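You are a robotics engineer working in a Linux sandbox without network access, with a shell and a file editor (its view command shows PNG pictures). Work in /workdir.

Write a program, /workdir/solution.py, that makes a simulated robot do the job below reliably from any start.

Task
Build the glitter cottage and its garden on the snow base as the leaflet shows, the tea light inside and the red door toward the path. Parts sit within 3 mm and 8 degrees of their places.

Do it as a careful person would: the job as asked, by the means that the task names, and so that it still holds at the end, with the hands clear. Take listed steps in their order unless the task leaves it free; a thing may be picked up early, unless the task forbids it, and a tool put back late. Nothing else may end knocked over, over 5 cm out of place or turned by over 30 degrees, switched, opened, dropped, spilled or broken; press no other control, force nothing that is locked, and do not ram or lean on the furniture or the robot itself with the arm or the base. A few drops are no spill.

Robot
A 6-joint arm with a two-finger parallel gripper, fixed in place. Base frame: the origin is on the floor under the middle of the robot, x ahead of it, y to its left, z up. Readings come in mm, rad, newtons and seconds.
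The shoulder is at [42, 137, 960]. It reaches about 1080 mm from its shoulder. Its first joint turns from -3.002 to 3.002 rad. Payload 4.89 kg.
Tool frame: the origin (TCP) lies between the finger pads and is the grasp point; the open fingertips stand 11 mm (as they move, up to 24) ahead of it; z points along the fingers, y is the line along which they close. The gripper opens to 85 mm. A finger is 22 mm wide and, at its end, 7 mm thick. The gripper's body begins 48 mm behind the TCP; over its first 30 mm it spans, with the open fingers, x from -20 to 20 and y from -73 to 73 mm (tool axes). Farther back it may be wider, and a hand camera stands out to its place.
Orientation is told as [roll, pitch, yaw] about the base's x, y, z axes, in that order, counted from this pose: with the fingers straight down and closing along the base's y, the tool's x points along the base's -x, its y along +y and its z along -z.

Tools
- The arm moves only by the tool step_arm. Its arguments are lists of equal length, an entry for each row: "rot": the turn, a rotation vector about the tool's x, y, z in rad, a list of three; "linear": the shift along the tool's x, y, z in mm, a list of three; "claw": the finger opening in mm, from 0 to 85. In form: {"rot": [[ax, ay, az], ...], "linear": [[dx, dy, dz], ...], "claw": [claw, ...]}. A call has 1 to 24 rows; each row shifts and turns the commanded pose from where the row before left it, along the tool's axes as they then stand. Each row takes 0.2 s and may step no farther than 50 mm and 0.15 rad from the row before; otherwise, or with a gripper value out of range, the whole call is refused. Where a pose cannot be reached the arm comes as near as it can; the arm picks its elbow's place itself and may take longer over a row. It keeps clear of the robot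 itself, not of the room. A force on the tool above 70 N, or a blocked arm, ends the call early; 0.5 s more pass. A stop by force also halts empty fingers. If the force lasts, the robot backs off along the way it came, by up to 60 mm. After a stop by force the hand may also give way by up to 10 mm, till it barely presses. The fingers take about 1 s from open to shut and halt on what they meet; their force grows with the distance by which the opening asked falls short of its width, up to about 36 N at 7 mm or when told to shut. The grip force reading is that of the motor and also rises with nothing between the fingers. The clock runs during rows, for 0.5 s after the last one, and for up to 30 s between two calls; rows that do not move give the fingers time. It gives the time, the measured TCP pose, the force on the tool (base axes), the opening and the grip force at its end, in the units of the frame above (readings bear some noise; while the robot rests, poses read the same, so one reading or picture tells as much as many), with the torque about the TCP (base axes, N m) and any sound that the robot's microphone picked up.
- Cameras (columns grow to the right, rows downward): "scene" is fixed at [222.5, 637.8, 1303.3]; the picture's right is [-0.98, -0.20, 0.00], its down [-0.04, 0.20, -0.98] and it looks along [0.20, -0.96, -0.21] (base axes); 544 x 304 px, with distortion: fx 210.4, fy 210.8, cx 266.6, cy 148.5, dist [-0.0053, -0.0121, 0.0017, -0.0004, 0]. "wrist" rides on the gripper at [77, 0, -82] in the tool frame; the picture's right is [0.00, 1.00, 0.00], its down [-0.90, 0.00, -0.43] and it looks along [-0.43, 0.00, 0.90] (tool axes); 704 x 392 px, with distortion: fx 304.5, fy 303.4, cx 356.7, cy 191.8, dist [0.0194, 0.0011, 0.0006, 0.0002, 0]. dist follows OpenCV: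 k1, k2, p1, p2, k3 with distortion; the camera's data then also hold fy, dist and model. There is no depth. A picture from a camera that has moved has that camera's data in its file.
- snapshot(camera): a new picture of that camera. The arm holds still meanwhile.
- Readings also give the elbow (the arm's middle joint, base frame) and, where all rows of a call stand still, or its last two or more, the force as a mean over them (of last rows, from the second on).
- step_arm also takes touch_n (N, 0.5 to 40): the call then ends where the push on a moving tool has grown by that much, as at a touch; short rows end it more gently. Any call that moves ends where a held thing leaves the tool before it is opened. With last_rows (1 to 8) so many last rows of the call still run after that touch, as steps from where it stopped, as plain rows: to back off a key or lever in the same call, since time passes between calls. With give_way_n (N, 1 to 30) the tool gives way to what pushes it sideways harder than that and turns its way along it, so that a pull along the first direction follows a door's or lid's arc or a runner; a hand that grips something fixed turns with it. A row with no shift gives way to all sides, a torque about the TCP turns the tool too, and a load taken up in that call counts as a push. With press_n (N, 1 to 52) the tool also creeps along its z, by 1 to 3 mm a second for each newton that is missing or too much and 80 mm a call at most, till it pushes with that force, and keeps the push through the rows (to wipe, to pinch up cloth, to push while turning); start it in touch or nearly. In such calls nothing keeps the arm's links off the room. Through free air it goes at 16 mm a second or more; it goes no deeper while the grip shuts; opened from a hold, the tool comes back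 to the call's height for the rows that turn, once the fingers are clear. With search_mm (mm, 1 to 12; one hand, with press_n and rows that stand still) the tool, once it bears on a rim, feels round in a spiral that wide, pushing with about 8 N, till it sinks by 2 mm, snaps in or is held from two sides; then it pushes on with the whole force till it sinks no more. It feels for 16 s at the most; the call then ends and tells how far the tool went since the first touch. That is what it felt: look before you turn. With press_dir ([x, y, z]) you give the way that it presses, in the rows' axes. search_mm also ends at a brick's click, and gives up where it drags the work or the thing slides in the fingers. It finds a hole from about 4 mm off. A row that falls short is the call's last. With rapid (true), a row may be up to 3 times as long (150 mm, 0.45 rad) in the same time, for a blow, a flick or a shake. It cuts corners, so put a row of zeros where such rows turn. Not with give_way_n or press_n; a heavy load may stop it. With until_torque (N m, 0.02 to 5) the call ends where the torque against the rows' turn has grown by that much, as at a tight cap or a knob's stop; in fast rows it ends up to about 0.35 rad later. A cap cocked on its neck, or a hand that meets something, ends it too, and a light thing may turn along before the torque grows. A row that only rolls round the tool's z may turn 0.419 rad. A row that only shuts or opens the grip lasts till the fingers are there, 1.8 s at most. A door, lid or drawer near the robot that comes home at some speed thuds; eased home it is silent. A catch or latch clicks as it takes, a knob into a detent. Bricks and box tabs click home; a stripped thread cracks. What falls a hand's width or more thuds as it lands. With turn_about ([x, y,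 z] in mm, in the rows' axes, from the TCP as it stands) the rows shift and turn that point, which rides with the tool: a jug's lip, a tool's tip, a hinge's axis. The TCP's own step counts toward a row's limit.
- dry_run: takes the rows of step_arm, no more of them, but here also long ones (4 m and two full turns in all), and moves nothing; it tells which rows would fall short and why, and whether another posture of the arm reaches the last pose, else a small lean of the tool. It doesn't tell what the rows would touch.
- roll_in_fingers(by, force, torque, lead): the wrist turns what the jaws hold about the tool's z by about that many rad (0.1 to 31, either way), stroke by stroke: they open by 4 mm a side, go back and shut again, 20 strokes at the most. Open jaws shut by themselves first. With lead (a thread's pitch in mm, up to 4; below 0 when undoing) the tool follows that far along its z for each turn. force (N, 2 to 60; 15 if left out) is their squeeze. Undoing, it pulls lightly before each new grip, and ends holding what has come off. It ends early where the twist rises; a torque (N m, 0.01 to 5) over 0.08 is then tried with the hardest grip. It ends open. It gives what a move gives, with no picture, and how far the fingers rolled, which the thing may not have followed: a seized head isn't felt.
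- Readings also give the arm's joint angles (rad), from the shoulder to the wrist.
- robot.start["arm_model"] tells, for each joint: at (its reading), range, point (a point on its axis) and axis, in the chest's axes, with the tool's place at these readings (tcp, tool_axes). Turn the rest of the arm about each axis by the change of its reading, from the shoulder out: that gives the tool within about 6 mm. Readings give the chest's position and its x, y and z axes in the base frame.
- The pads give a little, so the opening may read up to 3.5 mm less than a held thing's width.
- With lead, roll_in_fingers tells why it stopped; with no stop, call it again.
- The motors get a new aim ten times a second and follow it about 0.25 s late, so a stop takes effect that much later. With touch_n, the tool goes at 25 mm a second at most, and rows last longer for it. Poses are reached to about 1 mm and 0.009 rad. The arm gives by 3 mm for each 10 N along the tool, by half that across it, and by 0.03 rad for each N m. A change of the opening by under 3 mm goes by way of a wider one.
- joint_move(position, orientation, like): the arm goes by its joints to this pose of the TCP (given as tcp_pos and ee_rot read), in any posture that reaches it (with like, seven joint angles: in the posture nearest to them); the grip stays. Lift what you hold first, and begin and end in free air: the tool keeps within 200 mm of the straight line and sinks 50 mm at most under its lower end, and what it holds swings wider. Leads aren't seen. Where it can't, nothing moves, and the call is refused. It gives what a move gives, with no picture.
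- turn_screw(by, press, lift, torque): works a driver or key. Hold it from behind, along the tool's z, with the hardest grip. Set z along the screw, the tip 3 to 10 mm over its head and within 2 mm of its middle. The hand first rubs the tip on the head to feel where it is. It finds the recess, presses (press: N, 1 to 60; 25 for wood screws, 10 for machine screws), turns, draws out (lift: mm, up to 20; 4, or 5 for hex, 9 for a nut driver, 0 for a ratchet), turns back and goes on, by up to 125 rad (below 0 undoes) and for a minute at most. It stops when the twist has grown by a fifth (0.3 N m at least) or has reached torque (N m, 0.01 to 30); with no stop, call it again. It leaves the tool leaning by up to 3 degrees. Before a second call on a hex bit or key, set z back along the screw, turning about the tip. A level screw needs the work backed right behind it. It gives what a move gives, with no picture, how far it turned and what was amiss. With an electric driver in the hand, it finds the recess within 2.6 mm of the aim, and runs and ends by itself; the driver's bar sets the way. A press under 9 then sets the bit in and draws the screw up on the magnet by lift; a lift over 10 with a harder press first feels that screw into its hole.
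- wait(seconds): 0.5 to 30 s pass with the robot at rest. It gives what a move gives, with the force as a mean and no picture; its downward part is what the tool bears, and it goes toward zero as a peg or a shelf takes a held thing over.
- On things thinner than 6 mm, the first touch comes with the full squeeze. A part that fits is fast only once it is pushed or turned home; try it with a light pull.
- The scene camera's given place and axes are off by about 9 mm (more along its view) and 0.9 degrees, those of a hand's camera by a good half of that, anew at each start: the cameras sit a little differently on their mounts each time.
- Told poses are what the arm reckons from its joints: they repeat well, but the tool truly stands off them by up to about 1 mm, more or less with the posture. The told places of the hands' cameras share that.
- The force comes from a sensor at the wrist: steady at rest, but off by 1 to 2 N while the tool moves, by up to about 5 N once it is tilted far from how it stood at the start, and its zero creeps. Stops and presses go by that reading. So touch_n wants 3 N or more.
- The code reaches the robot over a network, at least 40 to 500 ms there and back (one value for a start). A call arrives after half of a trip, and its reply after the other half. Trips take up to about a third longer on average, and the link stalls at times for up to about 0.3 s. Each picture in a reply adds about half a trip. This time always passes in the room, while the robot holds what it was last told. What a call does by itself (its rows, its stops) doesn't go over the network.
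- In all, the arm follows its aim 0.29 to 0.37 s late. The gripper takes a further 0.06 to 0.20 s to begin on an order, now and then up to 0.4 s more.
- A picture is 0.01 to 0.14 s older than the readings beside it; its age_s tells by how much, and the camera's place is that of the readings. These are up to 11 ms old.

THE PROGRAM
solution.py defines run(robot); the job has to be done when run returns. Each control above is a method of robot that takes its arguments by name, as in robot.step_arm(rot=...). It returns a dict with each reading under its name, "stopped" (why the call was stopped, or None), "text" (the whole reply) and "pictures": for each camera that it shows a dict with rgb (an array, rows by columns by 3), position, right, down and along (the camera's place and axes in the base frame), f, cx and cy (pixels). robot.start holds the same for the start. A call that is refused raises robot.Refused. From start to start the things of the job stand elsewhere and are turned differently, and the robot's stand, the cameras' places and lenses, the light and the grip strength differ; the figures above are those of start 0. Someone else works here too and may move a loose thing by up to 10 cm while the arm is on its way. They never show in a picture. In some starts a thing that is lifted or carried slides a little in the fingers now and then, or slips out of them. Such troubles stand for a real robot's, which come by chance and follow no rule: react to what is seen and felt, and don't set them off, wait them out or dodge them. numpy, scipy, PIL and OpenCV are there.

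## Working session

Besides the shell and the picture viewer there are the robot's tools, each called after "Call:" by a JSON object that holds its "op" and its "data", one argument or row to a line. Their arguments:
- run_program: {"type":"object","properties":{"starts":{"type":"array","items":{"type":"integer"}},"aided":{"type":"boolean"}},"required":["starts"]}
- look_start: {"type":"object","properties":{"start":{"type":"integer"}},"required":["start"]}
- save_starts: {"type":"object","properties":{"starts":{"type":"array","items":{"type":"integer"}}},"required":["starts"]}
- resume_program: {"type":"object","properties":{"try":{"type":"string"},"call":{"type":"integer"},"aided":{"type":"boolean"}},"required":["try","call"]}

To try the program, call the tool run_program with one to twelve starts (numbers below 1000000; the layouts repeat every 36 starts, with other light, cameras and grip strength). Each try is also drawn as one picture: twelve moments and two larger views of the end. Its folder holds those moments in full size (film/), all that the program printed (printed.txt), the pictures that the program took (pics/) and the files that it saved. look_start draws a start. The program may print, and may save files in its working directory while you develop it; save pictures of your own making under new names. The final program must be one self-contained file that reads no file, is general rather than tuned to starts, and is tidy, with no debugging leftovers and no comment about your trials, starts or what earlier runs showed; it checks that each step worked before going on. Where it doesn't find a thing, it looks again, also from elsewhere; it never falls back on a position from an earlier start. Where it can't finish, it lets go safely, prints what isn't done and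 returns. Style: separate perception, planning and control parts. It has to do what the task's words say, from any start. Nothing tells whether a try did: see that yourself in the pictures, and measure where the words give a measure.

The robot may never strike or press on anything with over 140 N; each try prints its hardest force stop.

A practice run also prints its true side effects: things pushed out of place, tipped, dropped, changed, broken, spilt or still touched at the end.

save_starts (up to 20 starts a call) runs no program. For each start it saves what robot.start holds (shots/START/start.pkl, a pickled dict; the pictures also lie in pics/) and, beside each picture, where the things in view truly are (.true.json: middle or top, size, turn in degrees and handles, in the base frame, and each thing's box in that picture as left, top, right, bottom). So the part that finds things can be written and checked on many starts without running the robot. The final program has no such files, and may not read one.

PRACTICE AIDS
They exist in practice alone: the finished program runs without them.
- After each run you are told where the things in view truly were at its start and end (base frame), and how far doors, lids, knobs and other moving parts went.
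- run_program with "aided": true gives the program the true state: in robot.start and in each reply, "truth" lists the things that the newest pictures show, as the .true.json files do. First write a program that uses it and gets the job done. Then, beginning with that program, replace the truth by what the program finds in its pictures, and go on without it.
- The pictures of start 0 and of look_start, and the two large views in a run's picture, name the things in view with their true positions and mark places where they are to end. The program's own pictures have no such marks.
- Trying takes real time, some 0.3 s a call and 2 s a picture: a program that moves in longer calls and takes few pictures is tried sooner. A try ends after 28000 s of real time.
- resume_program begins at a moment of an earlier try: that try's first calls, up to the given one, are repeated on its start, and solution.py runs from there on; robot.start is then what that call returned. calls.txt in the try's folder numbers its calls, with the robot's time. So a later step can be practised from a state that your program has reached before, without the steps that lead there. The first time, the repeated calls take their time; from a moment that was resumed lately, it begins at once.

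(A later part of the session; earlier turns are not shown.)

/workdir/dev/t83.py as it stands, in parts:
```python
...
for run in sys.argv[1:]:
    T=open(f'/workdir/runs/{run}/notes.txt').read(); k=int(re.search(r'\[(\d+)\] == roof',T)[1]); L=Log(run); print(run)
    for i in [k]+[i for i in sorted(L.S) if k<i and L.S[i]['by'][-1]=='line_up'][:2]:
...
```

```bash
cd /workdir; cat src/25_fit.py; cat src/70_arm.py
```

```text
# =============================================================================
# Perception: fitting shapes to pictures
# =============================================================================

@dataclass(eq=False)
class Thing:
    """A solid and where it was last seen."""
    name: str
    solid: Solid
    pose: np.ndarray = None

    @property
    def centre(self):
        return apply(self.pose, self.solid.centre)

    @property
    def corners(self):
        return apply(self.pose, self.solid.corners)

    def at(self, pose):
        return Thing(self.name, self.solid, pose)

    def gap(self, others, most=100.0):
        """How near it comes to any of the others."""
        pairs = [pair for other in others for pair in ((self, other), (other, self))
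                 if norm(other.centre - self.centre) < other.solid.radius + self.solid.radius + most]
        return min([most] + [a.solid.distance(apply(inverse(a.pose) @ b.pose, b.solid.probes)).min() for a, b in pairs])


def cast(things, eye, rays):
    """For each ray: how far it goes, the number of the thing it meets (-1 for none), and the colour there."""
    depth, which, colour = np.full(len(rays), np.inf), np.full(len(rays), -1), np.full(len(rays), "table", "U8")
    for index, thing in enumerate(things):
        reach, piece = thing.solid.cast(apply(inverse(thing.pose), eye), rays @ thing.pose[:3, :3])
        nearer = reach < depth
        depth[nearer], which[nearer], colour[nearer] = reach[nearer], index, thing.solid.colours[piece[nearer]]
    return depth, which, colour


def in_sight(view, points):
    """Pixels of points, and whether each is in the picture and clear of the fingers."""
    pixels = view.project(points)
    clear = view.within(pixels, 4)
    columns, rows = pixels[clear].round().astype(int).T
    clear[clear] = ~view.fingers()[rows, columns]
    return pixels, clear


@dataclass
class Edges:
    """Points on a thing's edges, and where a picture shows each across its edge."""
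    view: View
    points: np.ndarray
    pixels: np.ndarray
    normals: np.ndarray
    weights: np.ndarray
    found: np.ndarray

    def misfit(self, pose, camera=None):
        local = apply(inverse(self.view.pose if camera is None else camera) @ pose, self.points)
        return ((self.view.lens(local) - self.pixels) * self.normals).sum(1)


def expected_edges(view, thing, others):
    """The visible outlines and creases of a thing: samples, pixel normals, weights, and colours on both sides."""
    points, along, faces, pieces, lengths, bare = thing.solid.rims
    planes = thing.solid.planes
    eye = apply(inverse(thing.pose), view.eye)
    facing = (planes[faces][..., :3] * unit(eye - points)[:, None]).sum(-1)
    normals = planes[faces][..., :3]
    crease = bare & (facing.min(1) > 0.15) & ((normals[:, 0] * normals[:, 1]).sum(1) < 0.85)
    world = apply(thing.pose, points)
    pixels, clear = in_sight(view, world)
    keep = clear & (crease | (facing[:, 0] * facing[:, 1] < 0))
    points, along, pieces, lengths, normals, crease, world, pixels = (
        column[keep] for column in (points, along, pieces, lengths, normals, crease, world, pixels))

    tangent = view.project(apply(thing.pose, points + 0.1 * along)) - pixels
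    across = unit(tangent)[:, ::-1] * [1, -1]
    rise = normals @ thing.pose[2, :3]
    lower = np.where(rise[:, 0] < rise[:, 1], 1, -1)[:, None] * (normals[:, 0] - normals[:, 1])
    middles = np.array([piece.corners.mean(0) for piece in thing.solid.pieces])[pieces]
    outward = np.where(crease[:, None], lower, unit(points - middles))
    across *= np.sign(((view.project(apply(thing.pose, points + 0.1 * outward)) - pixels) * across).sum(1))[:, None]

    rays = np.vstack([unit(world - view.eye), view.rays(pixels - 0.7 * across), view.rays(pixels + 1.2 * across)])
    depth, which, colour = (column.reshape(3, -1) for column in cast([thing] + others, view.eye, rays))
    distance = norm(world - view.eye)
    seam = (which[2] == 0) & (colour[2] == colour[1]) & (abs(depth[2] - distance) < 4)
    keep = ((depth[0] > distance - 0.25) & (which[1] == 0) & (colour[1] == thing.solid.colours[pieces])
            & (depth[2] > distance - 4) & (crease | ~seam))
    weights = np.minimum(lengths * norm(tangent) * 10 / 4, 1) * np.where(crease, 0.5, 1)
    return (column[keep] for column in (points, pixels, across, weights, colour[1], colour[2], crease))


# By how much a shadow may darken both sides of an edge, and how much such an edge counts.
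LIGHTINGS = ((0.0, 1.0), (1.0, 0.5))


def trace(view, thing, others, reach):
    """Looks for each expected edge within reach (mm) of its place."""
    points, pixels, across, weights, inside, outside, crease = expected_edges(view, thing, others)
    if not len(points):
        return Edges(view, points, pixels, across, weights, np.zeros(0, bool))
    reach = max(1.5, reach * view.focal[0] / norm(thing.centre - view.eye))
    offsets = np.arange(-np.ceil(reach) - 3, np.ceil(reach) + 3.1, 0.5)
    light = view.read(view.light, pixels[:, None] + offsets[:, None] * across[:, None], cv2.INTER_CUBIC)
    sideways = across[:, None, ::-1] * [1, -1]
    for side in (-0.8, 0.8):
        light += view.read(view.light, pixels[:, None] + offsets[:, None] * across[:, None] + side * sideways,
                           cv2.INTER_CUBIC)
    light /= 3
    smooth = ndimage.uniform_filter1d(light, 3, axis=1)
    before, after, offsets = smooth[:, :-8], smooth[:, 8:], offsets[4:-4]

    # The step between the two sides, weighed by the noise in each channel, is steepest on the edge.
    step = unit((after - before) / (after + before + 0.01))
    slope = light[:, 2:] - light[:, :-2]
    left, steep, right = ((slope[:, 3 + k:slope.shape[1] - 3 + k] * step).sum(-1) for k in (-1, 0, 1))
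    peak = (steep >= left) & (steep > right) & (steep > 0) & (abs(offsets) <= reach)
    before, after = view.tone(before), view.tone(after)
    contrast = norm((after - before) * [2, 2, 1])
    inner, outer = (np.array([COLOURS[name] for name in names])[:, None] for names in (inside, outside))
    fitting = np.max([share * (0.1 + likeness(before + shadow * UP, inner)) * (0.3 + likeness(after + shadow * UP, outer))
                      for shadow, share in LIGHTINGS], axis=0)
    fitting *= np.where(crease[:, None] & (after[..., 2] > before[..., 2]), 0.3, 1)
    merit = peak * (contrast > 0.15) * contrast / (contrast + 0.5) * fitting / (1 + 0.5 * (offsets / reach) ** 2)
    best = np.arange(len(points)), merit.argmax(1)
    fraction = 0.5 * (left - right)[best] / np.minimum((left - 2 * steep + right)[best], -1e-9)
    shift = offsets[best[1]] + 0.5 * np.clip(fraction, -0.5, 0.5)
    return Edges(view, points, pixels + shift[:, None] * across, across, weights, merit[best] > 0.06)


def adjust(misfit, weights, spread, scale, start):
    """Parameters with these spreads about zero that make the misfits (pixels) small, outliers aside."""
    values = start.copy()
    for _ in range(6):
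        errors = misfit(values)
        slopes = np.stack([(misfit(values + step) - errors) / 1e-4 for step in 1e-4 * np.eye(len(values))], 1)
        trust = weights / (1 + (errors / scale) ** 2) ** 2 / (0.6 * scale) ** 2
        stiffness = slopes.T @ (slopes * trust[:, None]) + np.diag(1 / spread ** 2)
        values -= np.linalg.solve(stiffness, slopes.T @ (trust * errors) + values / spread ** 2)
    return values


@dataclass
class Fit:
    """A fitted pose, the share of the expected edges that the pictures show there, and the amount of those expected."""
    pose: np.ndarray
    support: float
    amount: float

    @property
    def proof(self):
        """The amount of edges found, beyond what chance gives."""
        return (self.support - 0.4) * self.amount


def fit(thing, views, others, spread, reach=6.0, pivot=None):
    """Moves a thing, by about spread along and around the pivot's axes, till its edges lie on the pictures'."""
    pivot = thing.pose if pivot is None else pivot
    others = [other for other in others if other is not thing]
    spread, values = np.array(spread, float), np.zeros(6)

    def moved(six):
        return pivot @ nudge(six) @ inverse(pivot) @ thing.pose

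    for span in [span for span in (reach, reach * 0.7, reach * 0.45, reach * 0.25) if span > 1] + [1.0, 0.7]:
        traces = [trace(view, thing.at(moved(values)), others, span) for view in views]
        weights = np.concatenate([edges.weights * edges.found for edges in traces])

        def misfit(six):
            return np.concatenate([edges.misfit(moved(six)) for edges in traces])

        values = adjust(misfit, weights, spread, 0.7 * span + 0.1, values)
    amount = sum(edges.weights.sum() for edges in traces)
    return Fit(moved(values), weights @ (abs(misfit(values)) < 1) / max(amount, 1), amount)


def slide_of_plate(view, plate, pivot):
    """How a plate that is seen edge-on has slid in its own plane, about a pivot (both in its frame).

    The bearings of its ends and corners are compared with the colours and steps along its rim.
    Gives the shift and turn, and how much better they go with the picture than no slide does.
    """
    solid, eye = plate.solid, apply(inverse(plate.pose), view.eye) * [1, 0, 1]
    ahead = unit(pivot - eye)
    aside = np.cross([0, 1, 0], ahead)
    bearings = np.arange(-1.3, 1.3, 0.5 / view.focal[0])
    rays = np.outer(np.cos(bearings), ahead) + np.outer(np.sin(bearings), aside)
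    depth = solid.cast(eye, rays)[0]
    depth = np.interp(bearings, bearings[np.isfinite(depth)], depth[np.isfinite(depth)])
    pixels = view.project(apply(plate.pose, eye + rays * depth[:, None]))
    tones = view.read(view.tones, pixels[None])[0]
    lit = np.clip((tones[:, 2] + 2.2) / 0.8, 0, 1) * view.within(pixels, 3)
    extent = np.cumsum((likeness(tones, solid.colours[0]) - 0.35) * lit) / 2
    step = norm(ndimage.gaussian_filter1d(tones * [2, 2, 1], 2, axis=0, order=1))
    grain = np.average(np.minimum(step, 0.02), weights=lit + 1e-6)
    step = 6 * lit * np.maximum(step / (step + 2 * grain) - 0.35, -0.1)

    slides = np.stack(np.meshgrid(np.arange(-6, 6.1, 0.5), 0, np.arange(-28, 2.1, 0.5), 0, np.linspace(-0.3, 0.3, 31), 0), -1)
    slides = slides.reshape(-1, 6)
    corners = (solid.outline - pivot) @ turn(slides[:, 3:]).transpose(0, 2, 1) + slides[:, None, :3] + pivot - eye
    corners = np.arctan2(corners @ aside, corners @ ahead)
    visible = solid.cast(eye, unit(solid.outline - eye))[0] > norm(solid.outline - eye) - 0.5
    score = (np.interp(corners.max(1), bearings, extent) - np.interp(corners.min(1), bearings, extent)
             + np.interp(corners[:, visible], bearings, step).sum(1) - abs(slides) @ [1, 0, 0.2, 0, 40, 0])
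    return slides[score.argmax()], score.max() - score[norm(slides * [1, 0, 1, 0, 40, 0]) < 1.1].max()


def calibrate(base, views, poses):
    """Refines the camera's mount, which the views share, till the poses in which they show the base agree."""
    mount, start = views[0].mount.copy(), base.pose
    spread, values = np.array([6, 6, 6, 0.012, 0.012, 0.012, 20, 20, 20, 0.002, 0.002, 0.1]), np.zeros(12)
    traces = [trace(view, base.at(pose), [], 1.0) for view, pose in zip(views, poses)]
    weights = np.concatenate([edges.weights * edges.found * (abs(edges.misfit(pose)) < 0.7)
                              for edges, pose in zip(traces, poses)])

    def misfit(twelve):
        return np.concatenate([edges.misfit(start @ nudge(twelve[6:]), edges.view.hand @ mount @ nudge(twelve[:6]))
                               for edges in traces])

    for scale in (40, 10, 2, 0.8):
        values = adjust(misfit, weights, spread, scale, values)
    views[0].mount[:] = mount @ nudge(values[:6])
    base.pose = start @ nudge(values[6:])
    return weights @ (abs(misfit(values)) < 1) / max(sum(edges.weights.sum() for edges in traces), 1)


# =============================================================================
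# Control
# =============================================================================

class Arm:
    """Moves the arm through lists of poses, and takes pictures."""

    def __init__(self, robot):
        self.robot = robot
        self.reply = robot.start
        self.aim = self.pose
        self.claw = WIDE_OPEN
        picture = robot.start["pictures"]["wrist"]
        self.mount = inverse(self.pose) @ told_camera(picture)
        self.view = View(picture, self.pose, self.mount, self.opening)

    @property
    def pose(self):
        return told_pose(self.reply)

    @property
    def opening(self):
        return self.reply["opening"]

    @property
    def force(self):
        return np.array(self.reply.get("mean force", self.reply["contact_force"]))

    @property
    def torque(self):
        """In N mm, about the TCP."""
        return 1000 * np.array(self.reply["torque"])

    @property
    def holding(self):
        return self.reply["finger_force"] > 4 and self.opening > max(self.claw, 0.7) + 0.5

    @property
    def touched(self):
        """Whether the last move ended at a light touch."""
        return "as much as was asked" in (self.reply["stopped"] or "")

    def follow(self, poses, rest=1, **options):
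        """Goes through the poses and rests. Tells why it was stopped, or None."""
        poses = list(poses) + [poses[-1] if len(poses) else self.aim] * rest
        for first in range(0, len(poses), 24):
            batch = poses[first:first + 24]
            rows = np.array([as_six(inverse(a) @ b) for a, b in zip([self.aim] + batch, batch)])
            try:
                self.reply = self.robot.step_arm(rot=rows[:, 3:].tolist(), linear=rows[:, :3].tolist(),
                                                 claw=[self.claw] * len(batch), **options)
            except self.robot.Refused as refusal:
                return f"a move was refused: {refusal}"
            distance, angle = gap_between(batch[-1], self.pose)
            astray = distance > 10 or angle > 0.06
            self.aim = self.pose if self.reply["stopped"] or astray else batch[-1]
            if self.reply["stopped"] or astray:
                return self.reply["stopped"] or "the arm fell short"
        return None

    def shift(self, shift, step=20.0, **options):
        return self.follow(line_of_poses(self.aim, shifted(self.aim, shift), step), **options)

    def correct(self, goal, step=20.0, **options):
        """Goes straight to a goal, allowing for how far the arm now stands off its aim."""
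        aim = frame(self.aim[:3, 3] + goal[:3, 3] - self.pose[:3, 3], goal[:3, :3] @ self.pose[:3, :3].T @ self.aim[:3, :3])
        return self.follow(line_of_poses(self.aim, aim, step), **options)

    def settle(self, point, goal, tolerance):
        """Brings a point of the tool over a goal, more finely than the arm's smallest step.

        A correction of less than a millimetre is ignored by the arm, but after a small detour along
        one axis it lands anew on that axis. tolerance is a matrix that maps errors (x, y) to a size of 1.
        Gives the number of moves that it took.
        """
        bias = np.zeros((2, 2))
        for attempt in range(24):
            error = (apply(self.pose, point) - goal)[:2]
            if norm(tolerance @ error) < 1 + attempt / 20:
                break
            radial = unit(self.pose[:2, 3])
            axes = np.array([radial, [-radial[1], radial[0]]])
            parts = axes @ error
            axis = np.argmax(norm(axes @ tolerance.T) * abs(parts))
            bias[axis] += 1
            way = np.r_[axes[axis], 0]
            end = shifted(self.aim, -way * parts[axis] / (1 if abs(parts[axis]) > 0.8 else 1 + bias[axis, 0] / 2))
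            detour = shifted(end, way * (3 + 0.37 * (attempt % 5)))
            if self.follow([detour, detour, end], rest=1):
                break
        note("   settled", attempt, error)  #DBG
        return attempt

    def grip(self, claw):
        self.claw = float(np.clip(claw, 0, WIDE_OPEN))
        self.follow([], rest=3)

    def picture(self):
        picture = self.robot.snapshot(camera="wrist")["pictures"]["wrist"]
        self.view = View(picture, self.pose, self.mount, self.opening, self.view)
        return self.view
```

```bash
cd /workdir; cat src/75_cell.py src/80_job.py
```

```text
class Cell:
    """The arm, the scene and the grasp: moves and looks that keep the three in step."""

    def __init__(self, robot):
        self.start = robot.start
        self.arm = Arm(robot)
        self.scene = Scene()
        self.motion = Motion(Kinematics(robot.start), self.scene)
        self.grasp = None
        self.surveys = 0

    @property
    def held(self):
        return self.grasp.part if self.grasp else None

    @property
    def load(self):
        return (self.held, self.grasp.pose) if self.grasp else None

    def expect(self, stop=None, touch_is_fine=False):
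        """Raises Trouble if a move was stopped or the held part has left the hand."""
        part = self.held
        if part:
            part.pose = self.arm.pose @ self.grasp.pose
        if part and ("left the tool" in (stop or "") or not self.arm.holding):
            self.grasp = None
            self.scene.lose(part)
            raise Surprise(f"the {part.name} slipped out of the fingers")
        if stop and not (touch_is_fine and self.arm.touched):
            raise Surprise(stop)

    def go(self, poses, **options):
        self.arm.aim = self.arm.pose
        self.expect(self.arm.follow(poses, **options))

    def travel(self, goal):
        """Goes to a pose by a clear way; a hand that is hemmed in first backs out upward, by feel."""
        arm, motion = self.arm, self.motion
        opening = max(arm.claw, arm.opening)
        route = motion.route(arm.pose, goal, opening, self.load)
        if not route and arm.pose[2, 3] < self.scene.table.height + 200:
            arm.aim = arm.pose
            self.expect(arm.shift(way_up(arm.pose) * 50, 5, touch_n=8))
            route = motion.route(arm.pose, goal, opening, self.load)
        if not route:
            raise Trouble("no clear way for the arm")
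        self.go(route)

    def confirm(self, thing, views, reach=6.0):
        if not self.scene.refit(thing, views, reach):
            if isinstance(thing, Part):
                self.scene.doubt(thing)
            raise Surprise(f"the {thing.name} is not where it was")

    def look(self):
        self.expect()
        return self.arm.picture()

    def find_table(self):
        """Rises, and looks from higher up till the table, the base and the leaflet are found."""
        arm, scene, kinematics = self.arm, self.scene, self.motion.kinematics
        ground = green_ground([arm.view, View(self.start["pictures"]["scene"])], USUAL_TABLE_HEIGHT)
        bearing = np.arctan2(*np.median(ground, axis=0)[::-1]) if len(ground) else 0.0
        wrist = np.r_[arm.pose[:2, 3], kinematics.origin[2] + 520]
        views = []
        for yaw in (bearing, bearing + 0.7, bearing - 0.7):
            rotation = hand_rotation(yaw, 0.25)
            self.go(kinematics.sweep(arm.pose, frame(wrist + kinematics.tool_length * rotation[:, 2], rotation)))
            views.append(self.look())
            if len(green_ground(views, USUAL_TABLE_HEIGHT)) > 6000:
                break
        else:
            raise Trouble("the table is not in sight")
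        for side in (0.15, -0.15, 0.4, -0.4):
            scene.table = table = Table.around(green_ground(views, USUAL_TABLE_HEIGHT), USUAL_TABLE_HEIGHT)
            pose = self.motion.overlook(table.point(-1.15, side, 560), table.point(0.15, side), arm.mount)
            self.go(kinematics.sweep(arm.pose, pose))
            views.append(self.look())
            for rise in (0, -30, 30, -60, 60) if side != 0.15 else ():
                height = USUAL_TABLE_HEIGHT + rise
                scene.table = Table.around(green_ground(views, height), height)
                search = Search(views[-2:], scene.table)
                if scene.find_base(search, 12):
                    search.explain([scene.base])
                    if scene.find_leaflet(search):
                        return views
        raise Trouble("the snow base and the leaflet are not in sight")

    def calibrate(self, far_views):
        """Looks at the base from several sides to learn how the camera sits on the hand."""
        scene = self.scene
        poses = self.motion.viewpoints(scene.base.pose[:3, 3], (210, 270), (0.15, 0.5, 0.8), self.arm.mount, headroom=125)
        if len(poses) < 5:
            raise Trouble("no room to look at the snow base")
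        distances = norm((poses @ self.arm.mount)[:, :3, 3] - scene.base.pose[:3, 3])
        chosen, novelty = [], np.full(len(poses), 1.0)
        for _ in range(5):
            chosen.append(poses[np.argmax(novelty / distances ** 2)])
            novelty = np.minimum(novelty if len(chosen) > 1 else np.inf, norm(norm(poses[:, :3, :3] - chosen[-1][:3, :3])))
        views = []
        for index in np.argsort(self.motion.kinematics.solve(chosen)[0][:, 5]):
            self.travel(chosen[index])
            views.append(self.look())
        told_mount = self.arm.mount.copy()
        support = calibrate(scene.base, views, [scene.base_in(view) for view in views])
        note("calibrated", support, self.arm.mount[:3, 3], scene.base.pose[:3, 3])  #DBG
        if support < 0.8:
            self.arm.mount[:] = told_mount
            raise Trouble("the pictures of the snow base do not agree")
        height = scene.base.pose[2, 3] - BASE_HEIGHT
        scene.table = Table.around(green_ground(far_views, height), height)

    def look_around(self, target, count, distances, tilts, headroom):
        """Yields so many views of a point, each from as new a side as the arm reaches."""
        poses = self.motion.viewpoints(target, distances, tilts, self.arm.mount, headroom=headroom)
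        if not len(poses):
            poses = self.motion.viewpoints(target, (260, 320, 380), (0.3, 0.6, 0.9), self.arm.mount, headroom=headroom)
        cameras = poses.reshape(-1, 4, 4) @ self.arm.mount
        merits = np.array([-norm(camera[:3, 3] - target) / 400 - 0.2 * abs(camera[2, 0])
                           - 0.4 * (cast(self.scene.things(), camera[:3, 3], camera[None, :3, 2])[0][0]
                                    < norm(camera[:3, 3] - target) - 25) for camera in cameras])
        novelty = np.ones(len(poses))
        for _ in range(min(count, len(poses))):
            best = np.argmax(novelty + merits)
            novelty = np.minimum(novelty, norm(cameras[:, :3, 2] - cameras[best, :3, 2]) / 1.5)
            self.travel(poses[best])
            yield self.look()

    def survey(self):
        """Looks over the whole table, each time from somewhere else, and finds everything on it."""
        scene, table, views = self.scene, self.scene.table, []
        drift = (0.0, 0.3, -0.25)[self.surveys % 3]
        self.surveys += 1
        for eye, target in (((-1.1, 0.55, 420), (-0.1, 0.5)), ((-0.6, 0.05, 440), (0.05, 0.0)),
                            ((-1.0, -0.35, 400), (-0.1, -0.5)), ((-0.4, -0.45, 380), (0.25, -0.6))):
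            depth = max(eye[0] + drift, -0.7 if self.grasp else -2)
            eye = table.point(depth, eye[1] * (1 - abs(drift)), eye[2] + 100 * abs(drift))
            self.travel(self.motion.overlook(eye, table.point(*target), self.arm.mount))
            views.append(self.look())
            if self.grasp:
                views[-1].load = [apply(self.grasp.pose, piece.corners) for piece in self.held.solid.pieces]
            else:
                self.arm.claw = WIDE_OPEN
        if not scene.find_all(views, self.held):
            raise Trouble("the base, the rack or the leaflet is not in sight")
        if not self.grasp and self.find_missing(views):
            for part in scene.parts[::-1]:
                if part.seat:
                    scene.verify(part, views)
            self.find_missing(views)

    def find_missing(self, far_views):
        """Looks closely at the likeliest places for each part that is in doubt. Tells whether all were found."""
        scene = self.scene
        for part in filter(scene.in_doubt, scene.parts):
            targets = [] if part.pose is None else [part.centre]
            part.forget()
            for target in targets + scene.likely_places(part, far_views):
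                note("  seed", part.name, target)  #DBG
                views = list(self.look_around(target, 3, (200, 245, 290), (0.15, 0.45, 0.75), HOUSE_HEIGHT + 10))
                if views and scene.find_fallen(part, target, views):
                    break
        missing = {part.kind for part in scene.parts if part.pose is None}
        scene.doubted = {kind: point for kind, point in scene.doubted.items() if kind in missing}
        return not missing

    def find_nose(self, snowman):
        """Looks at the snowman from its sides, and then from above, till its face shows beyond doubt."""
        views = []
        for tilts in ((0.6, 0.85), (0.15, 0.3)):
            for view in self.look_around(snowman.centre, 2, (150, 200), tilts, 80):
                views.append(view)
                self.confirm(snowman, views)
                sureness = self.scene.find_nose(snowman, views)
                snowman.nose_seen = sureness > 0.1
                if sureness > 0.25:
                    return

    def inspect(self):
        """Looks at the build from three sides. Tells whether every part that shows is in its seat."""
        scene = self.scene
        views = list(self.look_around(scene.base.pose[:3, 3] + UP * 30, 3, (260, 310), (0.6, 0.9), 150))
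        self.confirm(scene.base, views)
        scene.align(scene.base.pose, views)
        for part in scene.parts[::-1]:
            scene.verify(part, views, close=True)
        return all(part.home for part in scene.parts)

    def stand_clear(self):
        table = self.scene.table
        self.travel(self.motion.overlook(table.point(-1.0, 0, 420), table.point(0, 0), self.arm.mount))


# =============================================================================
# The job
# =============================================================================

class Job:
    """Fills the seats in the leaflet's order; after any trouble it looks at everything again and plans anew."""

    PATIENCE = 30   # what may be spent on one seat: a move costs 1, a trouble 1 more, and an impasse 5 more

    def __init__(self, robot):
        self.cell = Cell(robot)
        self.scene = self.cell.scene
        self.planner = Planner(self.cell.motion)
        self.handling = Handling(self.cell)
        self.homes = {}
        self.calibrated = self.surveyed = self.inspected = False

    @property
    def open_seats(self):
        return [seat for seat in LEAFLET_ORDER if not self.scene.is_filled(seat)]

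    def home(self, thing):
        return self.homes.get(thing, thing.pose)

    def transfer(self, transfer):
        note("  plan", transfer.part.name, transfer.cost, np.degrees(np.arccos(min(1, -transfer.grip.pose[2, 2]))), transfer.grip.width,  #DBG
             "seat" if transfer.place.seat else transfer.goal[:3, 3])  #DBG
        self.handling.transfer(transfer)

    def clear_away(self, part, away_from):
        transfer = next(self.planner.errand(part).asides([away_from]), None)
        if not transfer:
            raise Impasse(f"the {part.name} is in the way of the {away_from.name}")
        self.transfer(transfer)

    def slide(self, slide):
        """Slides the base or the rack, or else first takes away one of the parts in its way."""
        self.homes.setdefault(slide.thing, slide.thing.pose)
        if slide.blockers:
            return self.clear_away(slide.blockers[0], slide.thing.at(slide.goal))
        note("  plan slide", slide.thing.name, off(slide.thing.pose, slide.goal))  #DBG
        self.handling.slide(slide)

    def rack_return(self):
        """The slide that puts the rack back, if it was moved and is no longer needed nearer."""
        rack, home = self.scene.rack, self.home(self.scene.rack)
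        distance, angle = gap_between(rack.pose, home)
        orderly = all(part.pose is not None and part.standing for part in self.scene.parts if part.kind.flat)
        if (distance > 8 or angle > 0.06) and orderly and self.planner.plates_in_reach(home, 8):
            return self.planner.slide_to(rack, home)
        return None

    def put_down(self, seat=None):
        """Takes the held part to the seat if it is gripped well enough for that, else to any safe place."""
        part, grasp = self.cell.held, self.cell.grasp
        errand = self.planner.errand(part)
        ready = seat and part.kind is seat.kind and grasp.grip.precise and grasp.firm and not (grasp.jammed or part.faceless)
        transfer = ready and errand.held(grasp.actual, seat) or errand.held(grasp.actual)
        if not transfer:
            raise Impasse(f"there is no place to put the {part.name} down")
        self.transfer(transfer)

    def fill(self, seat):
        """Makes one move toward filling a seat. What has fallen, or lies on the base, comes first."""
        scene, planner = self.scene, self.planner
        loose = [part for part in scene.parts if part.pose is not None and not part.home]
        for part in loose:
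            if not (part.holder or part.standing):
                scene.bed(part, 1.2)
        strays = [part for part in loose if scene.on_base(part)]
        parts = [part for part in loose if part.kind is seat.kind]
        if strays and strays[0] not in parts:
            return self.clear_away(strays[0], scene.base)
        parts = strays[:1] or [part for part in parts if not part.standing] or parts
        if not parts:
            raise Impasse(f"the {seat.kind.name} is not in sight")
        slide = self.rack_return() if scene.riders(scene.base) or strays else planner.base_slide(self.home(scene.base))
        if slide:
            return self.slide(slide)
        for part in parts:
            if part.faceless and part.standing:
                self.cell.find_nose(part)
        transfer = planner.direct(parts, seat)
        slide = not transfer and seat.kind.flat and parts[0].standing and planner.rack_slide(self.home(scene.rack))
        if slide:
            return self.slide(slide)
        transfer = transfer or planner.staged(parts, seat) or next(filter(None, (planner.unblocking(part, seat) for part in parts)), None)
        if transfer:
            return self.transfer(transfer)
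        slide = not strays and planner.base_slide(self.home(scene.base))
        if not slide:
            raise Impasse(f"the arm finds no way to bring the {seat.kind.name} to its place")
        self.slide(slide)

    def dislodge(self, seat):
        """Carries or else pushes the fallen part that holds up the work to somewhere else, to plan anew from there."""
        errands = [self.planner.errand(part) for part in self.scene.parts if part.pose is not None
                   and not (part.holder or part.standing) and (part.kind is seat.kind or self.scene.on_base(part))]
        if transfer := next((transfer for errand in errands for transfer in errand.asides([])), None):
            return self.transfer(transfer)
        push = next(filter(None, (errand.push() for errand in errands)), None)
        if not push:
            raise Impasse(f"the arm finds no way to bring the {seat.kind.name} to its place")
        note("  plan push", push.part.name, push.shift)  #DBG
        self.surveyed = False
        self.handling.push(push)

    def with_least_brush(self, move, seat):
        """Makes a move that leaves the hand full room; only where there is none, one that passes ever closer."""
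        motion = self.cell.motion
        try:
            for motion.brush in (0.0, 3.0, 6.0):
                with contextlib.suppress(Impasse):
                    return move(seat)
            motion.brush = 9.0
            return move(seat)
        finally:
            motion.brush = 0.0

    def advance(self):
        """Does the next thing that there is to do."""
        seat = next(iter(self.open_seats), None)
        if not self.calibrated:
            self.cell.calibrate(self.cell.find_table())
            self.calibrated = True
        elif not self.surveyed:
            self.cell.survey()
            self.surveyed = True
        elif self.cell.grasp:
            self.with_least_brush(self.put_down, seat)
        elif seat:
            try:
                self.with_least_brush(self.fill, seat)
            except Impasse:
                self.with_least_brush(self.dislodge, seat)
        elif slide := self.rack_return():
            self.slide(slide)
        else:
            self.inspected = self.surveyed = self.cell.inspect()

    def build(self):
        """Works till the build has passed its inspection, or patience with one seat runs out. Gives the last trouble."""
        spent, reason = np.zeros(len(LEAFLET_ORDER) + 1), "too many moves"
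        while not self.inspected:
            left = len(self.open_seats)
            if spent[left] >= self.PATIENCE:
                return reason
            if not spent[left]: note("==", self.open_seats[0].kind.name if left else "end", self.cell.arm.reply["clock"])  #DBG
            try:
                spent[left] += 1 if self.surveyed else 0.1
                self.advance()
            except Exception as trouble:    # also where a fit or a plan broke down: the answer is to look again
                note("TROUBLE", trouble, "" if isinstance(trouble, Trouble) else "BUG " + _tb.format_exc())  #DBG
                spent[left] += 5 if isinstance(trouble, Impasse) else 1
                self.surveyed &= bool(self.cell.grasp) and not isinstance(trouble, Surprise)
                reason = str(trouble)
        return None

    def finish(self):
        """Sets down what is still held, and takes the hand away."""
        for step in (self.put_down, self.handling.set_down, self.cell.stand_clear):
            if self.calibrated and (self.cell.grasp or step == self.cell.stand_clear):
                    step()

    def run(self):
        reason = self.build()
        self.finish()
        if reason:
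            print(f"Stopped: {reason}.")
        for seat in self.open_seats:
            print(f"Not done: the {seat.kind.name} is not in its place.")
        rack = self.scene.rack
        if rack in self.homes and rack.pose is not None and gap_between(rack.pose, self.homes[rack])[0] > 30:
            print("Not done: the rack is not back where it stood.")


def run(robot):
    Job(robot).run()
```

```bash
cd /workdir; for f in runs/02[5-8]_start*/notes.txt runs/030_start*/notes.txt; do grep -H -B1 "SLID" $f | grep -v "^--" | grep -E "rim|kept" | sed 's/runs\///; s/\/notes.txt//' ; done | cut -c1-150; echo; echo rim gains; cat runs/02[5-8]_start*/notes.txt runs/030_start*/notes.txt | grep " rim " | awk '{print $NF}' | sort -g | tail -40 | tr '\n' ' '
```

```text
025_start100-[133]   rim [ 0.  -4.5  0. ] 5.69
025_start102-[129]   rim [ 0.  -4.5  0. ] 7.88
025_start102-[214]   kept 0.22 slid 0.78 3.99
026_start103-[394]   kept 0.27 slid 0.88 2.43
027_start112-[447]   rim [-1. -3.  0.] 17.60
027_start112-[757]   rim [ 0.  -2.5  0. ] 6.85
027_start115-[185]   kept 0.37 slid 0.88 4.91
027_start115-[348]   rim [ 0. -4.  0.] 5.07
027_start116-[316]   kept 0.36 slid 0.60 22.03
027_start116-[319]   kept 0.52 slid 0.68 7.84
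027_start116-[386]   kept 0.42 slid 0.57 25.55
027_start116-[463]   kept 0.41 slid 0.59 28.26
027_start116-[553]   kept 0.48 slid 0.60 21.37
027_start116-[564]   kept 0.46 slid 0.60 14.39
027_start118-[88]   rim [ 0.  -4.5  0. ] 4.34
027_start118-[269]   rim [-1.  -4.5  0. ] 7.85
027_start118-[475]   kept 0.22 slid 0.66 2.64
028_start120-[271]   kept 0.42 slid 0.90 4.37
028_start120-[400]   kept 0.37 slid 0.78 2.75
028_start120-[576]   kept 0.08 slid 0.79 6.86
028_start120-[791]   rim [-0.5 -2.   0. ] 5.11
028_start121-[336]   kept 0.66 slid 1.00 3.25
028_start127-[347]   kept 0.43 slid 0.80 27.12
028_start127-[363]   kept 0.30 slid 0.53 24.85
028_start127-[384]   kept 0.41 slid 0.83 20.51
028_start127-[389]   kept 0.21 slid 0.89 20.11
030_start120-[118]   rim [  0. -11.   0.] 16.29
030_start120-[269]   rim [ 0. -4.  0.] 6.27
030_start120-[498]   rim [ 0. -2.  0.] 7.15
030_start120-[519]   rim [ 0. -4.  0.] 13.57
030_start128-[60]   rim [ 1. -5.  0.] 4.96
030_start128-[87]   rim [ 1. -6.  0.] 4.27
030_start128-[677]   kept 0.58 82.92 slid 0.71 10.44 5.78
030_start129-[112]   rim [ 0. -4.  0.] 6.58
030_start132-[170]   rim [  0. -22.   0.] 15.65
030_start132-[235]   rim [ 0.   -5.    0.02] 11.60
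030_start132-[471]   kept 0.51 41.64 slid 0.93 18.12 2.61

rim gains
1.36 1.37 1.38 1.47 1.52 1.52 1.57 1.60 1.64 1.89 1.92 1.93 2.02 2.09 2.11 2.21 2.23 2.43 2.99 3.09 3.19 3.26 3.33 4.27 4.34 4.96 5.07 5.11 5.69 6.27 6.58 6.85 7.15 7.85 7.88 11.60 13.57 15.65 16.29 17.60 
```

```bash
cd /workdir; cat dev/nt.sh; sh dev/nt.sh 030_start128 55 110 | cut -c1-170 | head -90
```

```text
awk -F'[][]' -v a=$2 -v b=$3 '($2>=a && $2<=b)' ../runs/$1/notes.txt | grep -v -e loose -e settled -e 'as much' -e '] rack' -e shows -e hunted -e 'odd 0' -e '] base' -e '] leaflet' | sed 's/  */ /g' | cut -c1-130awk: fatal: cannot open file `../runs/030_start128/notes.txt' for reading: No such file or directory
```

```bash
cd /workdir/dev; sh nt.sh 030_start128 40 130 | head -120
```

```text
[40] refit snow base (-1.45 -2.02 0.56 | -5 -3 -3) 1.00 408.05
[40] kept 0.94 91.14 slid 0.94 0.06 0.36
[40] held [ 0.22 0.27 -0.68 0.15 12.99 -0.11] 0.94 91.19
[42] refit snow base (0.02 0.21 -0.09 | -0 0 0) 0.98 359.90
[42] kept 0.94 91.16 slid 0.95 1.01 0.25
[42] held [ 0.19 0.3 -0.65 0.99 12.65 -1.03] 0.95 91.17
[44] entry [0. 0.] 4.36 [-0.16 0.12 -0.23] 0
[45] down 0.06 [-0.71 0.23 3.99]
[48] refit snow base (0.16 -0.26 0.28 | -0 1 1) 0.99 439.16
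[48] refit tea light (-0.00 -0.25 -0.42 | -2 7 1) 0.97 58.61
[48] seated (-0.00 -0.25 -0.42 | -2 7 1)
[48] == window gable 121.10
[48] plan window gable 0.86 0.00 3 seat
[51] refit rack (-0.08 -3.75 -0.43 | -6 4 1) 0.82 306.10
[51] refit window gable (0.27 0.61 0.02 | 5 1 -5) 0.63 116.28
[54] refit window gable (-0.25 -0.19 0.88 | -2 1 1) 0.71 252.49
[55] gripped 2.80 33.30 [ 0.09 -0.42 0.66] (0.01 0.20 0.80 | 0 3 -0)
[56] held [ 0.15 0.4 -0.63 -1.13 -8.25 7.15] 0.71 80.40
[58] rim [ 1. -5.5 0. ] 2.02
[58] held [ 0.16 0.56 -0.69 0.34 -8.12 5.92] 0.68 80.61
[58] refit rack (0.11 -0.03 0.89 | 1 3 -5) 0.88 374.84
[60] refit snow base (0.12 0.94 -0.45 | 3 -0 -2) 1.00 459.00
[60] rim [ 1. -5. 0.] 4.96
[60] SLID [-0.84 0.47 5.13 -0.39 -4.69 6.54]
[60] held [-0.85 0.69 4.31 1.99 -4.08 9.92] 0.74 79.79
[62] refit snow base (-0.11 -0.26 0.01 | 1 1 -1) 1.00 422.80
[62] rim [0. 0. 0.] 0.00
[62] held [-0.84 0.73 4.29 2.38 7.68 7.71] 0.74 81.28
[65] refit snow base (0.08 0.06 0.29 | 0 -0 0) 1.00 416.86
[65] rim [0. 1. 0.] 0.00
[65] held [-0.79 0.71 4.29 2.3 -4.57 8.89] 0.74 79.84
[70] entry [0. 0.] 7.53 [-0.35 0.09 -0.03] 0
[71] down -1.37 [-0.38 0.16 0.71]
[74] refit snow base (-0.15 0.16 -0.12 | -1 -1 1) 1.00 434.86
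[74] refit window gable (-0.14 -0.08 0.05 | -24 -1 -2) 0.69 95.36
[74] seated (-0.14 -0.08 0.05 | -24 -1 -2)
[74] == door gable 168.60
[74] plan door gable 0.71 0.00 3 seat
[76] refit rack (0.09 0.07 -0.77 | -1 0 -1) 0.87 483.96
[76] refit door gable (-0.21 1.13 0.10 | 23 -1 3) 0.79 104.34
[79] refit door gable (0.04 -0.08 0.32 | -3 -3 -1) 0.86 231.16
[80] gripped 2.80 33.30 [0.21 0.02 0.5 ] (-0.27 0.32 -0.45 | 2 2 4)
[81] held [ 0.31 0.35 0.57 -1.07 -2.89 8.08] 0.78 66.27
[83] rim [0. 0. 0.] 0.00
[83] held [ 0.28 0.43 0.53 -0.47 -3.97 8.38] 0.76 67.10
[83] refit rack (-0.36 0.08 0.06 | -0 1 -10) 0.84 483.20
[85] refit snow base (0.68 -0.16 -0.11 | 0 1 1) 0.97 345.87
[85] rim [ 1. -6. 0.] 3.33
[85] held [ 0.33 0.45 0.56 0.39 -2.12 8.78] 0.75 67.19
[87] refit snow base (0.10 0.21 0.22 | -1 -0 -1) 0.97 300.15
[87] rim [ 1. -6. 0.] 4.27
[87] SLID [-0.96 0.42 6.1 -0.47 -0.96 8.38]
[87] held [-0.91 0.76 6.64 -1.97 -8.83 9.85] 0.70 47.99
[101] refit snow base (-0.14 -0.25 -0.11 | -1 1 -0) 0.95 344.45
[101] rim [0. 0. 0.] 0.00
[101] held [-0.91 0.68 6.47 2.65 5.8 11.13] 0.77 66.50
[105] entry [0. 0.] 7.69 [-0.36 0.09 0.38] 0
[106] down 3.19 [-0.3 0.25 1.11]
[109] refit snow base (0.13 0.11 0.03 | -1 -1 0) 1.00 312.95
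[109] refit door gable (-0.29 -0.01 4.19 | 1 -25 -3) 0.74 90.28
[109] seated (-0.29 -0.01 4.19 | 1 -25 -3)
[109] plan door gable 0.73 0.00 3 seat
[111] refit snow base (-0.19 -0.09 -0.13 | -0 1 1) 0.98 327.51
[111] refit door gable (-0.28 0.16 2.95 | 3 -2 3) 0.90 90.13
[115] refit door gable (-0.36 -0.09 -0.05 | -1 8 0) 0.89 202.57
[116] gripped 2.80 33.30 [ 0.05 -0.25 0.39] (1.35 -0.33 -0.40 | 0 -12 -2)
[117] held [-1.25 0.21 0.35 1.35 20.34 1.86] 0.71 49.33
[119] rim [0. 1.5 0. ] 0.48
[119] held [-1.29 0.28 0.38 6.77 14.93 0.67] 0.74 67.50
[119] refit snow base (0.29 -0.26 -0.03 | 0 0 -3) 0.96 335.59
[121] refit snow base (-0.20 0.13 0.12 | 0 0 0) 0.99 324.80
[121] rim [0. 1.5 0. ] 0.01
[121] held [-1.25 0.26 0.38 7.62 14.9 2.28] 0.70 67.45
[123] refit snow base (0.16 0.08 0.16 | 1 -1 -1) 0.99 288.32
[123] rim [0. 1.5 0. ] 0.45
[123] held [-1.29 0.23 0.33 8.35 27.08 1.19] 0.81 68.03
```

```bash
cd /workdir/dev; sh nt.sh 030_start128 124 330 | grep -v " rim " | head -150
```

```text
[134] refit snow base (0.14 1.04 0.03 | -1 -0 2) 1.00 286.61
[134] held [-1.34 0.34 0.44 0.39 17.2 3.88] 0.68 67.50
[145] entry [0. 0.] 7.61 [-0.42 0.46 0.33] 0
[146] down 7.51 [-0.66 -0.34 0.85]
[146] JAM
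[148] refit snow base (-0.23 -0.08 -0.40 | 1 2 -5) 0.99 306.44
[148] held [-1.3 0.27 0.43 0.56 17.69 5.18] 0.79 67.49
[155] refit snow base (0.56 0.92 0.33 | -1 -2 1) 1.00 287.57
[155] held [-1.3 0.23 0.47 0.97 27.54 5.64] 0.83 68.00
[164] entry [0.3 0. ] 7.78 [-1.05 1.06 2.53] 0
[164] JAM
[166] refit snow base (-0.01 0.86 -0.06 | 0 1 3) 0.99 291.66
[166] held [-1.28 0.21 0.34 0.9 27.19 1.13] 0.79 68.18
[173] refit snow base (0.20 0.72 0.04 | 1 0 1) 1.00 286.01
[173] held [-1.32 0.23 0.4 2.3 15.61 3.54] 0.67 67.37
[176] entry [0.9 0. ] 8.51 [-0.35 0.09 1.37] 1.00
[177] down 7.71 [-0.39 0.05 1.18]
[177] JAM
[179] refit snow base (0.36 -0.01 0.02 | -0 -1 -5) 1.00 293.03
[179] held [-1.31 0.3 0.37 6.47 25.21 0.23] 0.77 68.08
[190] refit snow base (0.56 1.22 0.03 | -1 -0 2) 0.99 286.49
[190] held [-1.29 0.41 0.45 3.46 21.17 4.18] 0.81 67.82
[196] entry [0.3 0.4] 7.76 [-0.68 0.26 2.75] 1.00
[196] JAM
[198] refit snow base (0.37 0.85 -0.11 | 0 1 -3) 0.99 286.69
[198] held [-1.31 0.21 0.38 2.37 15.4 3.89] 0.73 67.42
[205] refit snow base (0.53 0.36 0.01 | 0 -0 -1) 1.00 283.85
[205] held [-1.26 0.27 0.42 1.7 19.24 4.45] 0.74 67.59
[211] entry [ 0.3 -0.4] 8.15 [-0.72 -0.1 1.47] 1.00
[212] down 8.06 [-0.3 -0.65 1.11]
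[212] JAM
[214] refit snow base (0.32 -0.14 -0.09 | 0 1 -3) 0.97 320.42
[214] held [-1.37 0.26 0.36 0.32 24.6 -0.64] 0.83 68.04
[220] refit snow base (0.35 1.11 0.09 | 0 -0 2) 1.00 288.53
[220] held [-1.25 0.21 0.44 -2.45 14.77 4. ] 0.74 67.35
[225] entry [1.5 0. ] 8.16 [-0.99 -0.02 1.11] 1.00
[226] down 8.06 [-0.93 -0.32 0.81]
[226] JAM
[228] refit snow base (0.31 0.49 -0.02 | 1 -0 -2) 1.00 286.42
[228] held [-1.29 0.25 0.41 0.67 15.52 2.49] 0.74 67.44
[233] refit snow base (0.61 1.16 0.00 | 0 -1 2) 1.00 287.55
[233] held [-1.34 0.16 0.44 -2.46 28.63 5.84] 0.77 68.16
[237] entry [-0.6 0. ] 8.28 [-0.43 0.08 1.44] 1.00
[238] down 8.28 [-0.59 -0.13 1.12]
[238] JAM
[240] refit snow base (0.25 0.79 0.06 | -0 1 -0) 0.99 285.73
[240] held [-1.35 0.27 0.44 1.61 16.03 4.03] 0.75 67.51
[244] refit snow base (0.50 1.08 0.26 | 0 -0 3) 0.99 289.97
[244] held [-1.35 0.27 0.47 -0.2 16.3 4.54] 0.77 67.38
[249] entry [2.1 0. ] 7.87 [-0.79 0.47 0.82] 1.00
[250] down 7.77 [-0.68 0.45 0.92]
[250] JAM
[252] refit snow base (0.20 0.26 -0.37 | -1 -1 -0) 1.00 288.02
[252] held [-1.31 0.24 0.4 1.73 17.2 1.44] 0.76 67.50
[263] refit snow base (0.00 -0.37 0.23 | 0 -0 -14) 0.22 330.37
[264] TROUBLE the snow base is not where it was 
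[272] plan door gable 0.37 0.94 3 seat
[274] refit snow base (-0.82 -0.55 -0.41 | -0 3 1) 0.95 371.01
[274] held [-1.42 -0.07 0.36 -7.18 17.88 0.07] 0.78 67.57
[276] refit snow base (0.08 0.26 -0.15 | 1 -0 0) 1.00 283.31
[276] held [-1.44 0.21 0.32 7.98 30.9 2.92] 0.77 67.34
[290] refit snow base (0.81 1.06 0.07 | 0 -1 -12) 1.00 286.24
[290] held [-1.44 0.08 0.4 -7.81 25.78 1.2 ] 0.79 67.03
[295] entry [0. 0.] 8.57 [-0.48 0.75 1.9 ] 0
[296] down 8.57 [-0.24 0.09 1.17]
[296] JAM
[298] refit snow base (0.21 0.87 -0.08 | -1 -0 3) 0.99 287.53
[298] held [-1.11 0.16 0.42 -3.7 25.12 0.91] 0.70 67.92
[308] refit snow base (0.23 1.06 0.22 | -0 0 -1) 1.00 287.45
[308] held [-1.22 0.17 0.4 -7.73 20.04 -1.26] 0.83 67.46
[311] entry [0.3 0. ] 8.52 [-0.37 0.65 0.87] 0
[312] down 8.42 [-0.48 -0.17 1.14]
[312] JAM
[314] refit snow base (-0.09 0.26 -0.36 | -0 0 1) 0.99 293.32
[314] held [-1.4 0.22 0.4 -2.96 16.77 4.26] 0.72 67.52
[322] refit snow base (0.49 0.96 0.30 | 0 1 2) 1.00 288.37
[322] held [-1.34 0.17 0.33 -5.09 15.96 2.1 ] 0.85 67.45
[325] entry [0.9 0. ] 8.67 [-0.84 1.01 2.16] 0
[326] down 8.67 [-0.87 0. 1.68]
[326] JAM
[328] refit snow base (0.28 0.08 -0.21 | -1 -0 2) 1.00 291.43
[328] held [-1.35 0.24 0.37 -0.54 16.27 -0.13] 0.75 67.51
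[330] refit snow base (0.35 0.91 0.16 | -1 -1 3) 0.99 285.40
[330] held [-1.25 0.26 0.35 -0.35 14.96 -2.85] 0.73 67.39
```

```bash
cd /workdir; sed -n 150,300p src/10_kit.py
```

```text
FACES = (-1.5, 1.5)
HOLES = ((0, 28, 18.4), (-85, 50, 9.9), (85, 50, 9.9), (-75, -22, 9.9), (80, -20, 12.9), (-30, -40, 7.9))
SLOTS = ((0, 58, 45.5), (0, -2, 45.5), (-58, -68, 35.5), (58, -68, 35.5))
STONES = ((3, -15), (-3, -29), (3, -43), (-3, -57), (3, -71))


def base_shape():
    """The snow base; its frame lies in its top, with the path toward -y."""
    outline = np.vstack([oval(x, y, 10, count=16) for x in (-100, 100) for y in (-70, 70)])
    film = (0, 0.02)
    return Solid([slab(outline, (-0.02, 0), "white"), slab(outline, (-BASE_HEIGHT, -0.02), "shade", False)]
                 + [slab(oval(*hole), film, "socket") for hole in HOLES]
                 + [block((x - half, x + half), (y - 1.68, y + 1.68), film, "socket") for x, y, half in SLOTS]
                 + [slab(oval(x, y, 8.1, 5.8, count=12), film, "stone") for x, y in STONES], spacing=3.0)


def rack_shape():
    rails = [block((-50, 50), (y + side * 2.1, y + side * 8.9), (RACK_FLOOR, RACK_FLOOR + RACK_GROOVE_DEPTH), "wood")
             for y in GROOVES for side in (-1, 1)]
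    return Solid([block((-50, 50), (-125, 125), (0, RACK_FLOOR), "wood")] + rails, spacing=4.0)


def leaflet_shape():
    """The leaning leaflet with its prop; its frame lies in the middle of its foot, and it leans toward +x."""
    sheet = Piece([(x + depth, y, z) for x, z in ((0, 3), (149, 263.5)) for y in (-210, 210) for depth in (0, 1.5)], "paper")
    prop = Piece([(x, y, z) for x, z in ((6, 0), (193, 0), (153, 258)) for y in (-209, 209)], "shade", False)
    return Solid([sheet, prop], spacing=6.0)


def window(half, height):
    return block((-half, half), (-1.55, 1.55), (height - half, height + half), "pane", False)


def gable_shape(feature):
    def eave(x):
        return x, 100 - abs(x) * 0.748

    horns = [panel([(side * 36.9, 36), (side * 45, 36), eave(side * 45), eave(side * 38.3), (side * 36.9, 68.5)],
                   FACES, "blue") for side in (-1, 1)]
    middle = panel([(-33.1, 36), (33.1, 36), (33.1, 71), eave(32), eave(0), eave(-32), (-33.1, 71)], FACES, "blue")
    return Solid([block((-45, 45), FACES, (0, 36), "blue"), middle, window(7.5, 73), feature] + horns)


def wall_shape():
    legs = [block(xs, FACES, (0, 26.5), "pink") for xs in ((-40, -31.9), (-28.1, 28.1), (31.9, 40))]
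    return Solid([block((-40, 40), FACES, (26.5, 58), "pink"), window(11, 32)] + legs)


def fence_shape():
    pickets = [panel([(x - 4.5, 19), (x + 4.5, 19), (x + 4.5, 31), (x, 36), (x - 4.5, 31)], FACES, "ivory")
               for x in np.linspace(-30.5, 30.5, 6)]
    return Solid([block((-35, 35), FACES, (0, 19), "ivory")] + pickets, spacing=1.5)


def roof_shape():
    slopes = [panel([(side * 55, 0), (side * 55, 3.6), (0, 44.8), (0, 41)], (-46, 46), "white") for side in (-1, 1)]
    gloom = panel([(-52, 0), (52, 0), (0, 39)], (-43, 43), "shade", False)
    return Solid(slopes + [gloom, block((-9, 9), (-9, 9), (38, 67.3), "red"),
                           block((-9.1, 9.1), (-9.1, 9.1), (67.3, 68.9), "white")], spacing=3.0)


def foot(radius, height, colour):
    return turned([(radius - 0.6, 0), (radius, 1), (radius, height)], colour, count=36)


def light_shape():
    return Solid([foot(17.9, 16.6, "ivory"), turned([(2.9, 16.6), (4.7, 23), (0.5, 34.5)], "amber", count=12)])


def tree_shape(colour):
    crown = turned([(11.1, 12), (12.9, 15), (12.8, 25), (9.6, 38), (5.8, 52), (1.7, 66)], colour, count=12)
    return Solid([foot(9.5, 12, "wood"), crown])


def lantern_shape():
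    return Solid([foot(7.5, 12.3, "black"), turned([(2.1, 12.3), (2.1, 46)], "black", count=12),
                  turned([(5.5, 46), (6.1, 58)], "amber", count=16),
                  turned([(7, 58), (0.5, 64.3)], "black", count=16)])


def snowman_shape():
    """The nose points along -y."""
    nose = Piece([(x, -9, 37 + z) for x, z in oval(0, 0, 1.8, count=6)] + [(0, -15.5, 37)], "carrot", False)
    return Solid([foot(12.5, 10.5, "snow"), ball(13.7, 19.7, "snow"), ball(10, 37.5, "snow"),
                  turned([(10, 28.5), (10, 31.5)], "red", False, 16), nose,
                  turned([(10, 43.7), (10, 45.2)], "black", count=16),
                  turned([(6, 45.2), (6, 54)], "black", count=16)])


def fingertip_lead(opening):
    """How far the fingertips stand ahead of the TCP."""
    return 24.3 - 57 * (1 - np.sqrt(1 - (opening / 114 - 0.1) ** 2))


@lru_cache(maxsize=None)
def fingers_shape(opening):
    """Both fingers with their links, in the tool frame."""
    inner, tip = opening / 2, fingertip_lead(opening)
    knuckle_y, knuckle_z = 55 + opening * 0.09, -63 - opening * 0.28
    outlines = [(PAD_WIDTH / 2, [(inner, tip), (inner + 7.5, tip), (inner + 9, tip - 38), (inner, tip - 38)]),
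                (14, [(inner + 2, tip - 36), (inner + 13, tip - 28), (inner + 31, tip - 47), (inner + 28, tip - 57),
                      (inner + 2, tip - 49)]),
                (14, [(inner + 20, tip - 52), (inner + 31, tip - 47), (knuckle_y + 7, knuckle_z),
                      (knuckle_y, knuckle_z - 7), (knuckle_y - 6, knuckle_z)]),
                (20, [(inner + 2, tip - 42), (inner + 13, tip - 40), (20, -80), (7, -77)])]
    return Solid([Piece([(x, side * y, z) for y, z in outline for x in (-half, half)], "hand", False)
                  for half, outline in outlines for side in (-1, 1)])


@lru_cache(maxsize=None)
def hand_shape(opening, shut=None):
    """The gripper with its camera, in the tool frame; with shut, also the pads once they have closed to that."""
    pads = fingers_shape(shut).pieces[:2] if shut else []
    return Solid(fingers_shape(opening).pieces + pads + [
        turned([(38, -150), (38, -82)], "hand", count=12), block((-30, 30), (-38, 38), (-82, -62), "hand"),
        block((60, 102), (-22, 22), (-120, -72), "hand"), block((30, 90), (-15, 15), (-148, -105), "hand"),
        block((-64, -30), (-24, 24), (-118, -68), "hand")])


# =============================================================================
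# The parts, their grips and their seats
# =============================================================================

# How far a gripped part may sit off its place between the pads: along and around the tool's axes.
BY_FACES = (0.6, 0.6, 0.4, 0.003, 0.01, 0.004)
BY_ROUND = (0.6, 0.7, 0.35, 0.012, 0.008, 0.008)
BY_CORNERS = (0.8, 0.7, 0.6, 0.03, 0.04, 0.06)


@dataclass(frozen=True, eq=False)
class Grip:
    """The hand's pose in a thing's frame, the point between the pads, and the thing's width there."""
    pose: np.ndarray
    middle: np.ndarray
    width: float
    cost: float = 0.0
    slack: float = 13.0
    precise: bool = False
    edgewise: bool = False
    play: tuple = BY_FACES

    @property
    def ajar(self):
        """The opening at which the fingers pass over the thing."""
        return min(WIDE_OPEN, round(self.width + self.slack))

    def spun(self, yaw):
        return replace(self, pose=upright(0, 0, 0, yaw) @ self.pose, middle=turn(UP * yaw) @ self.middle)


def pinch(middle, width, rotation, bite, slide=0.0, **traits):
```

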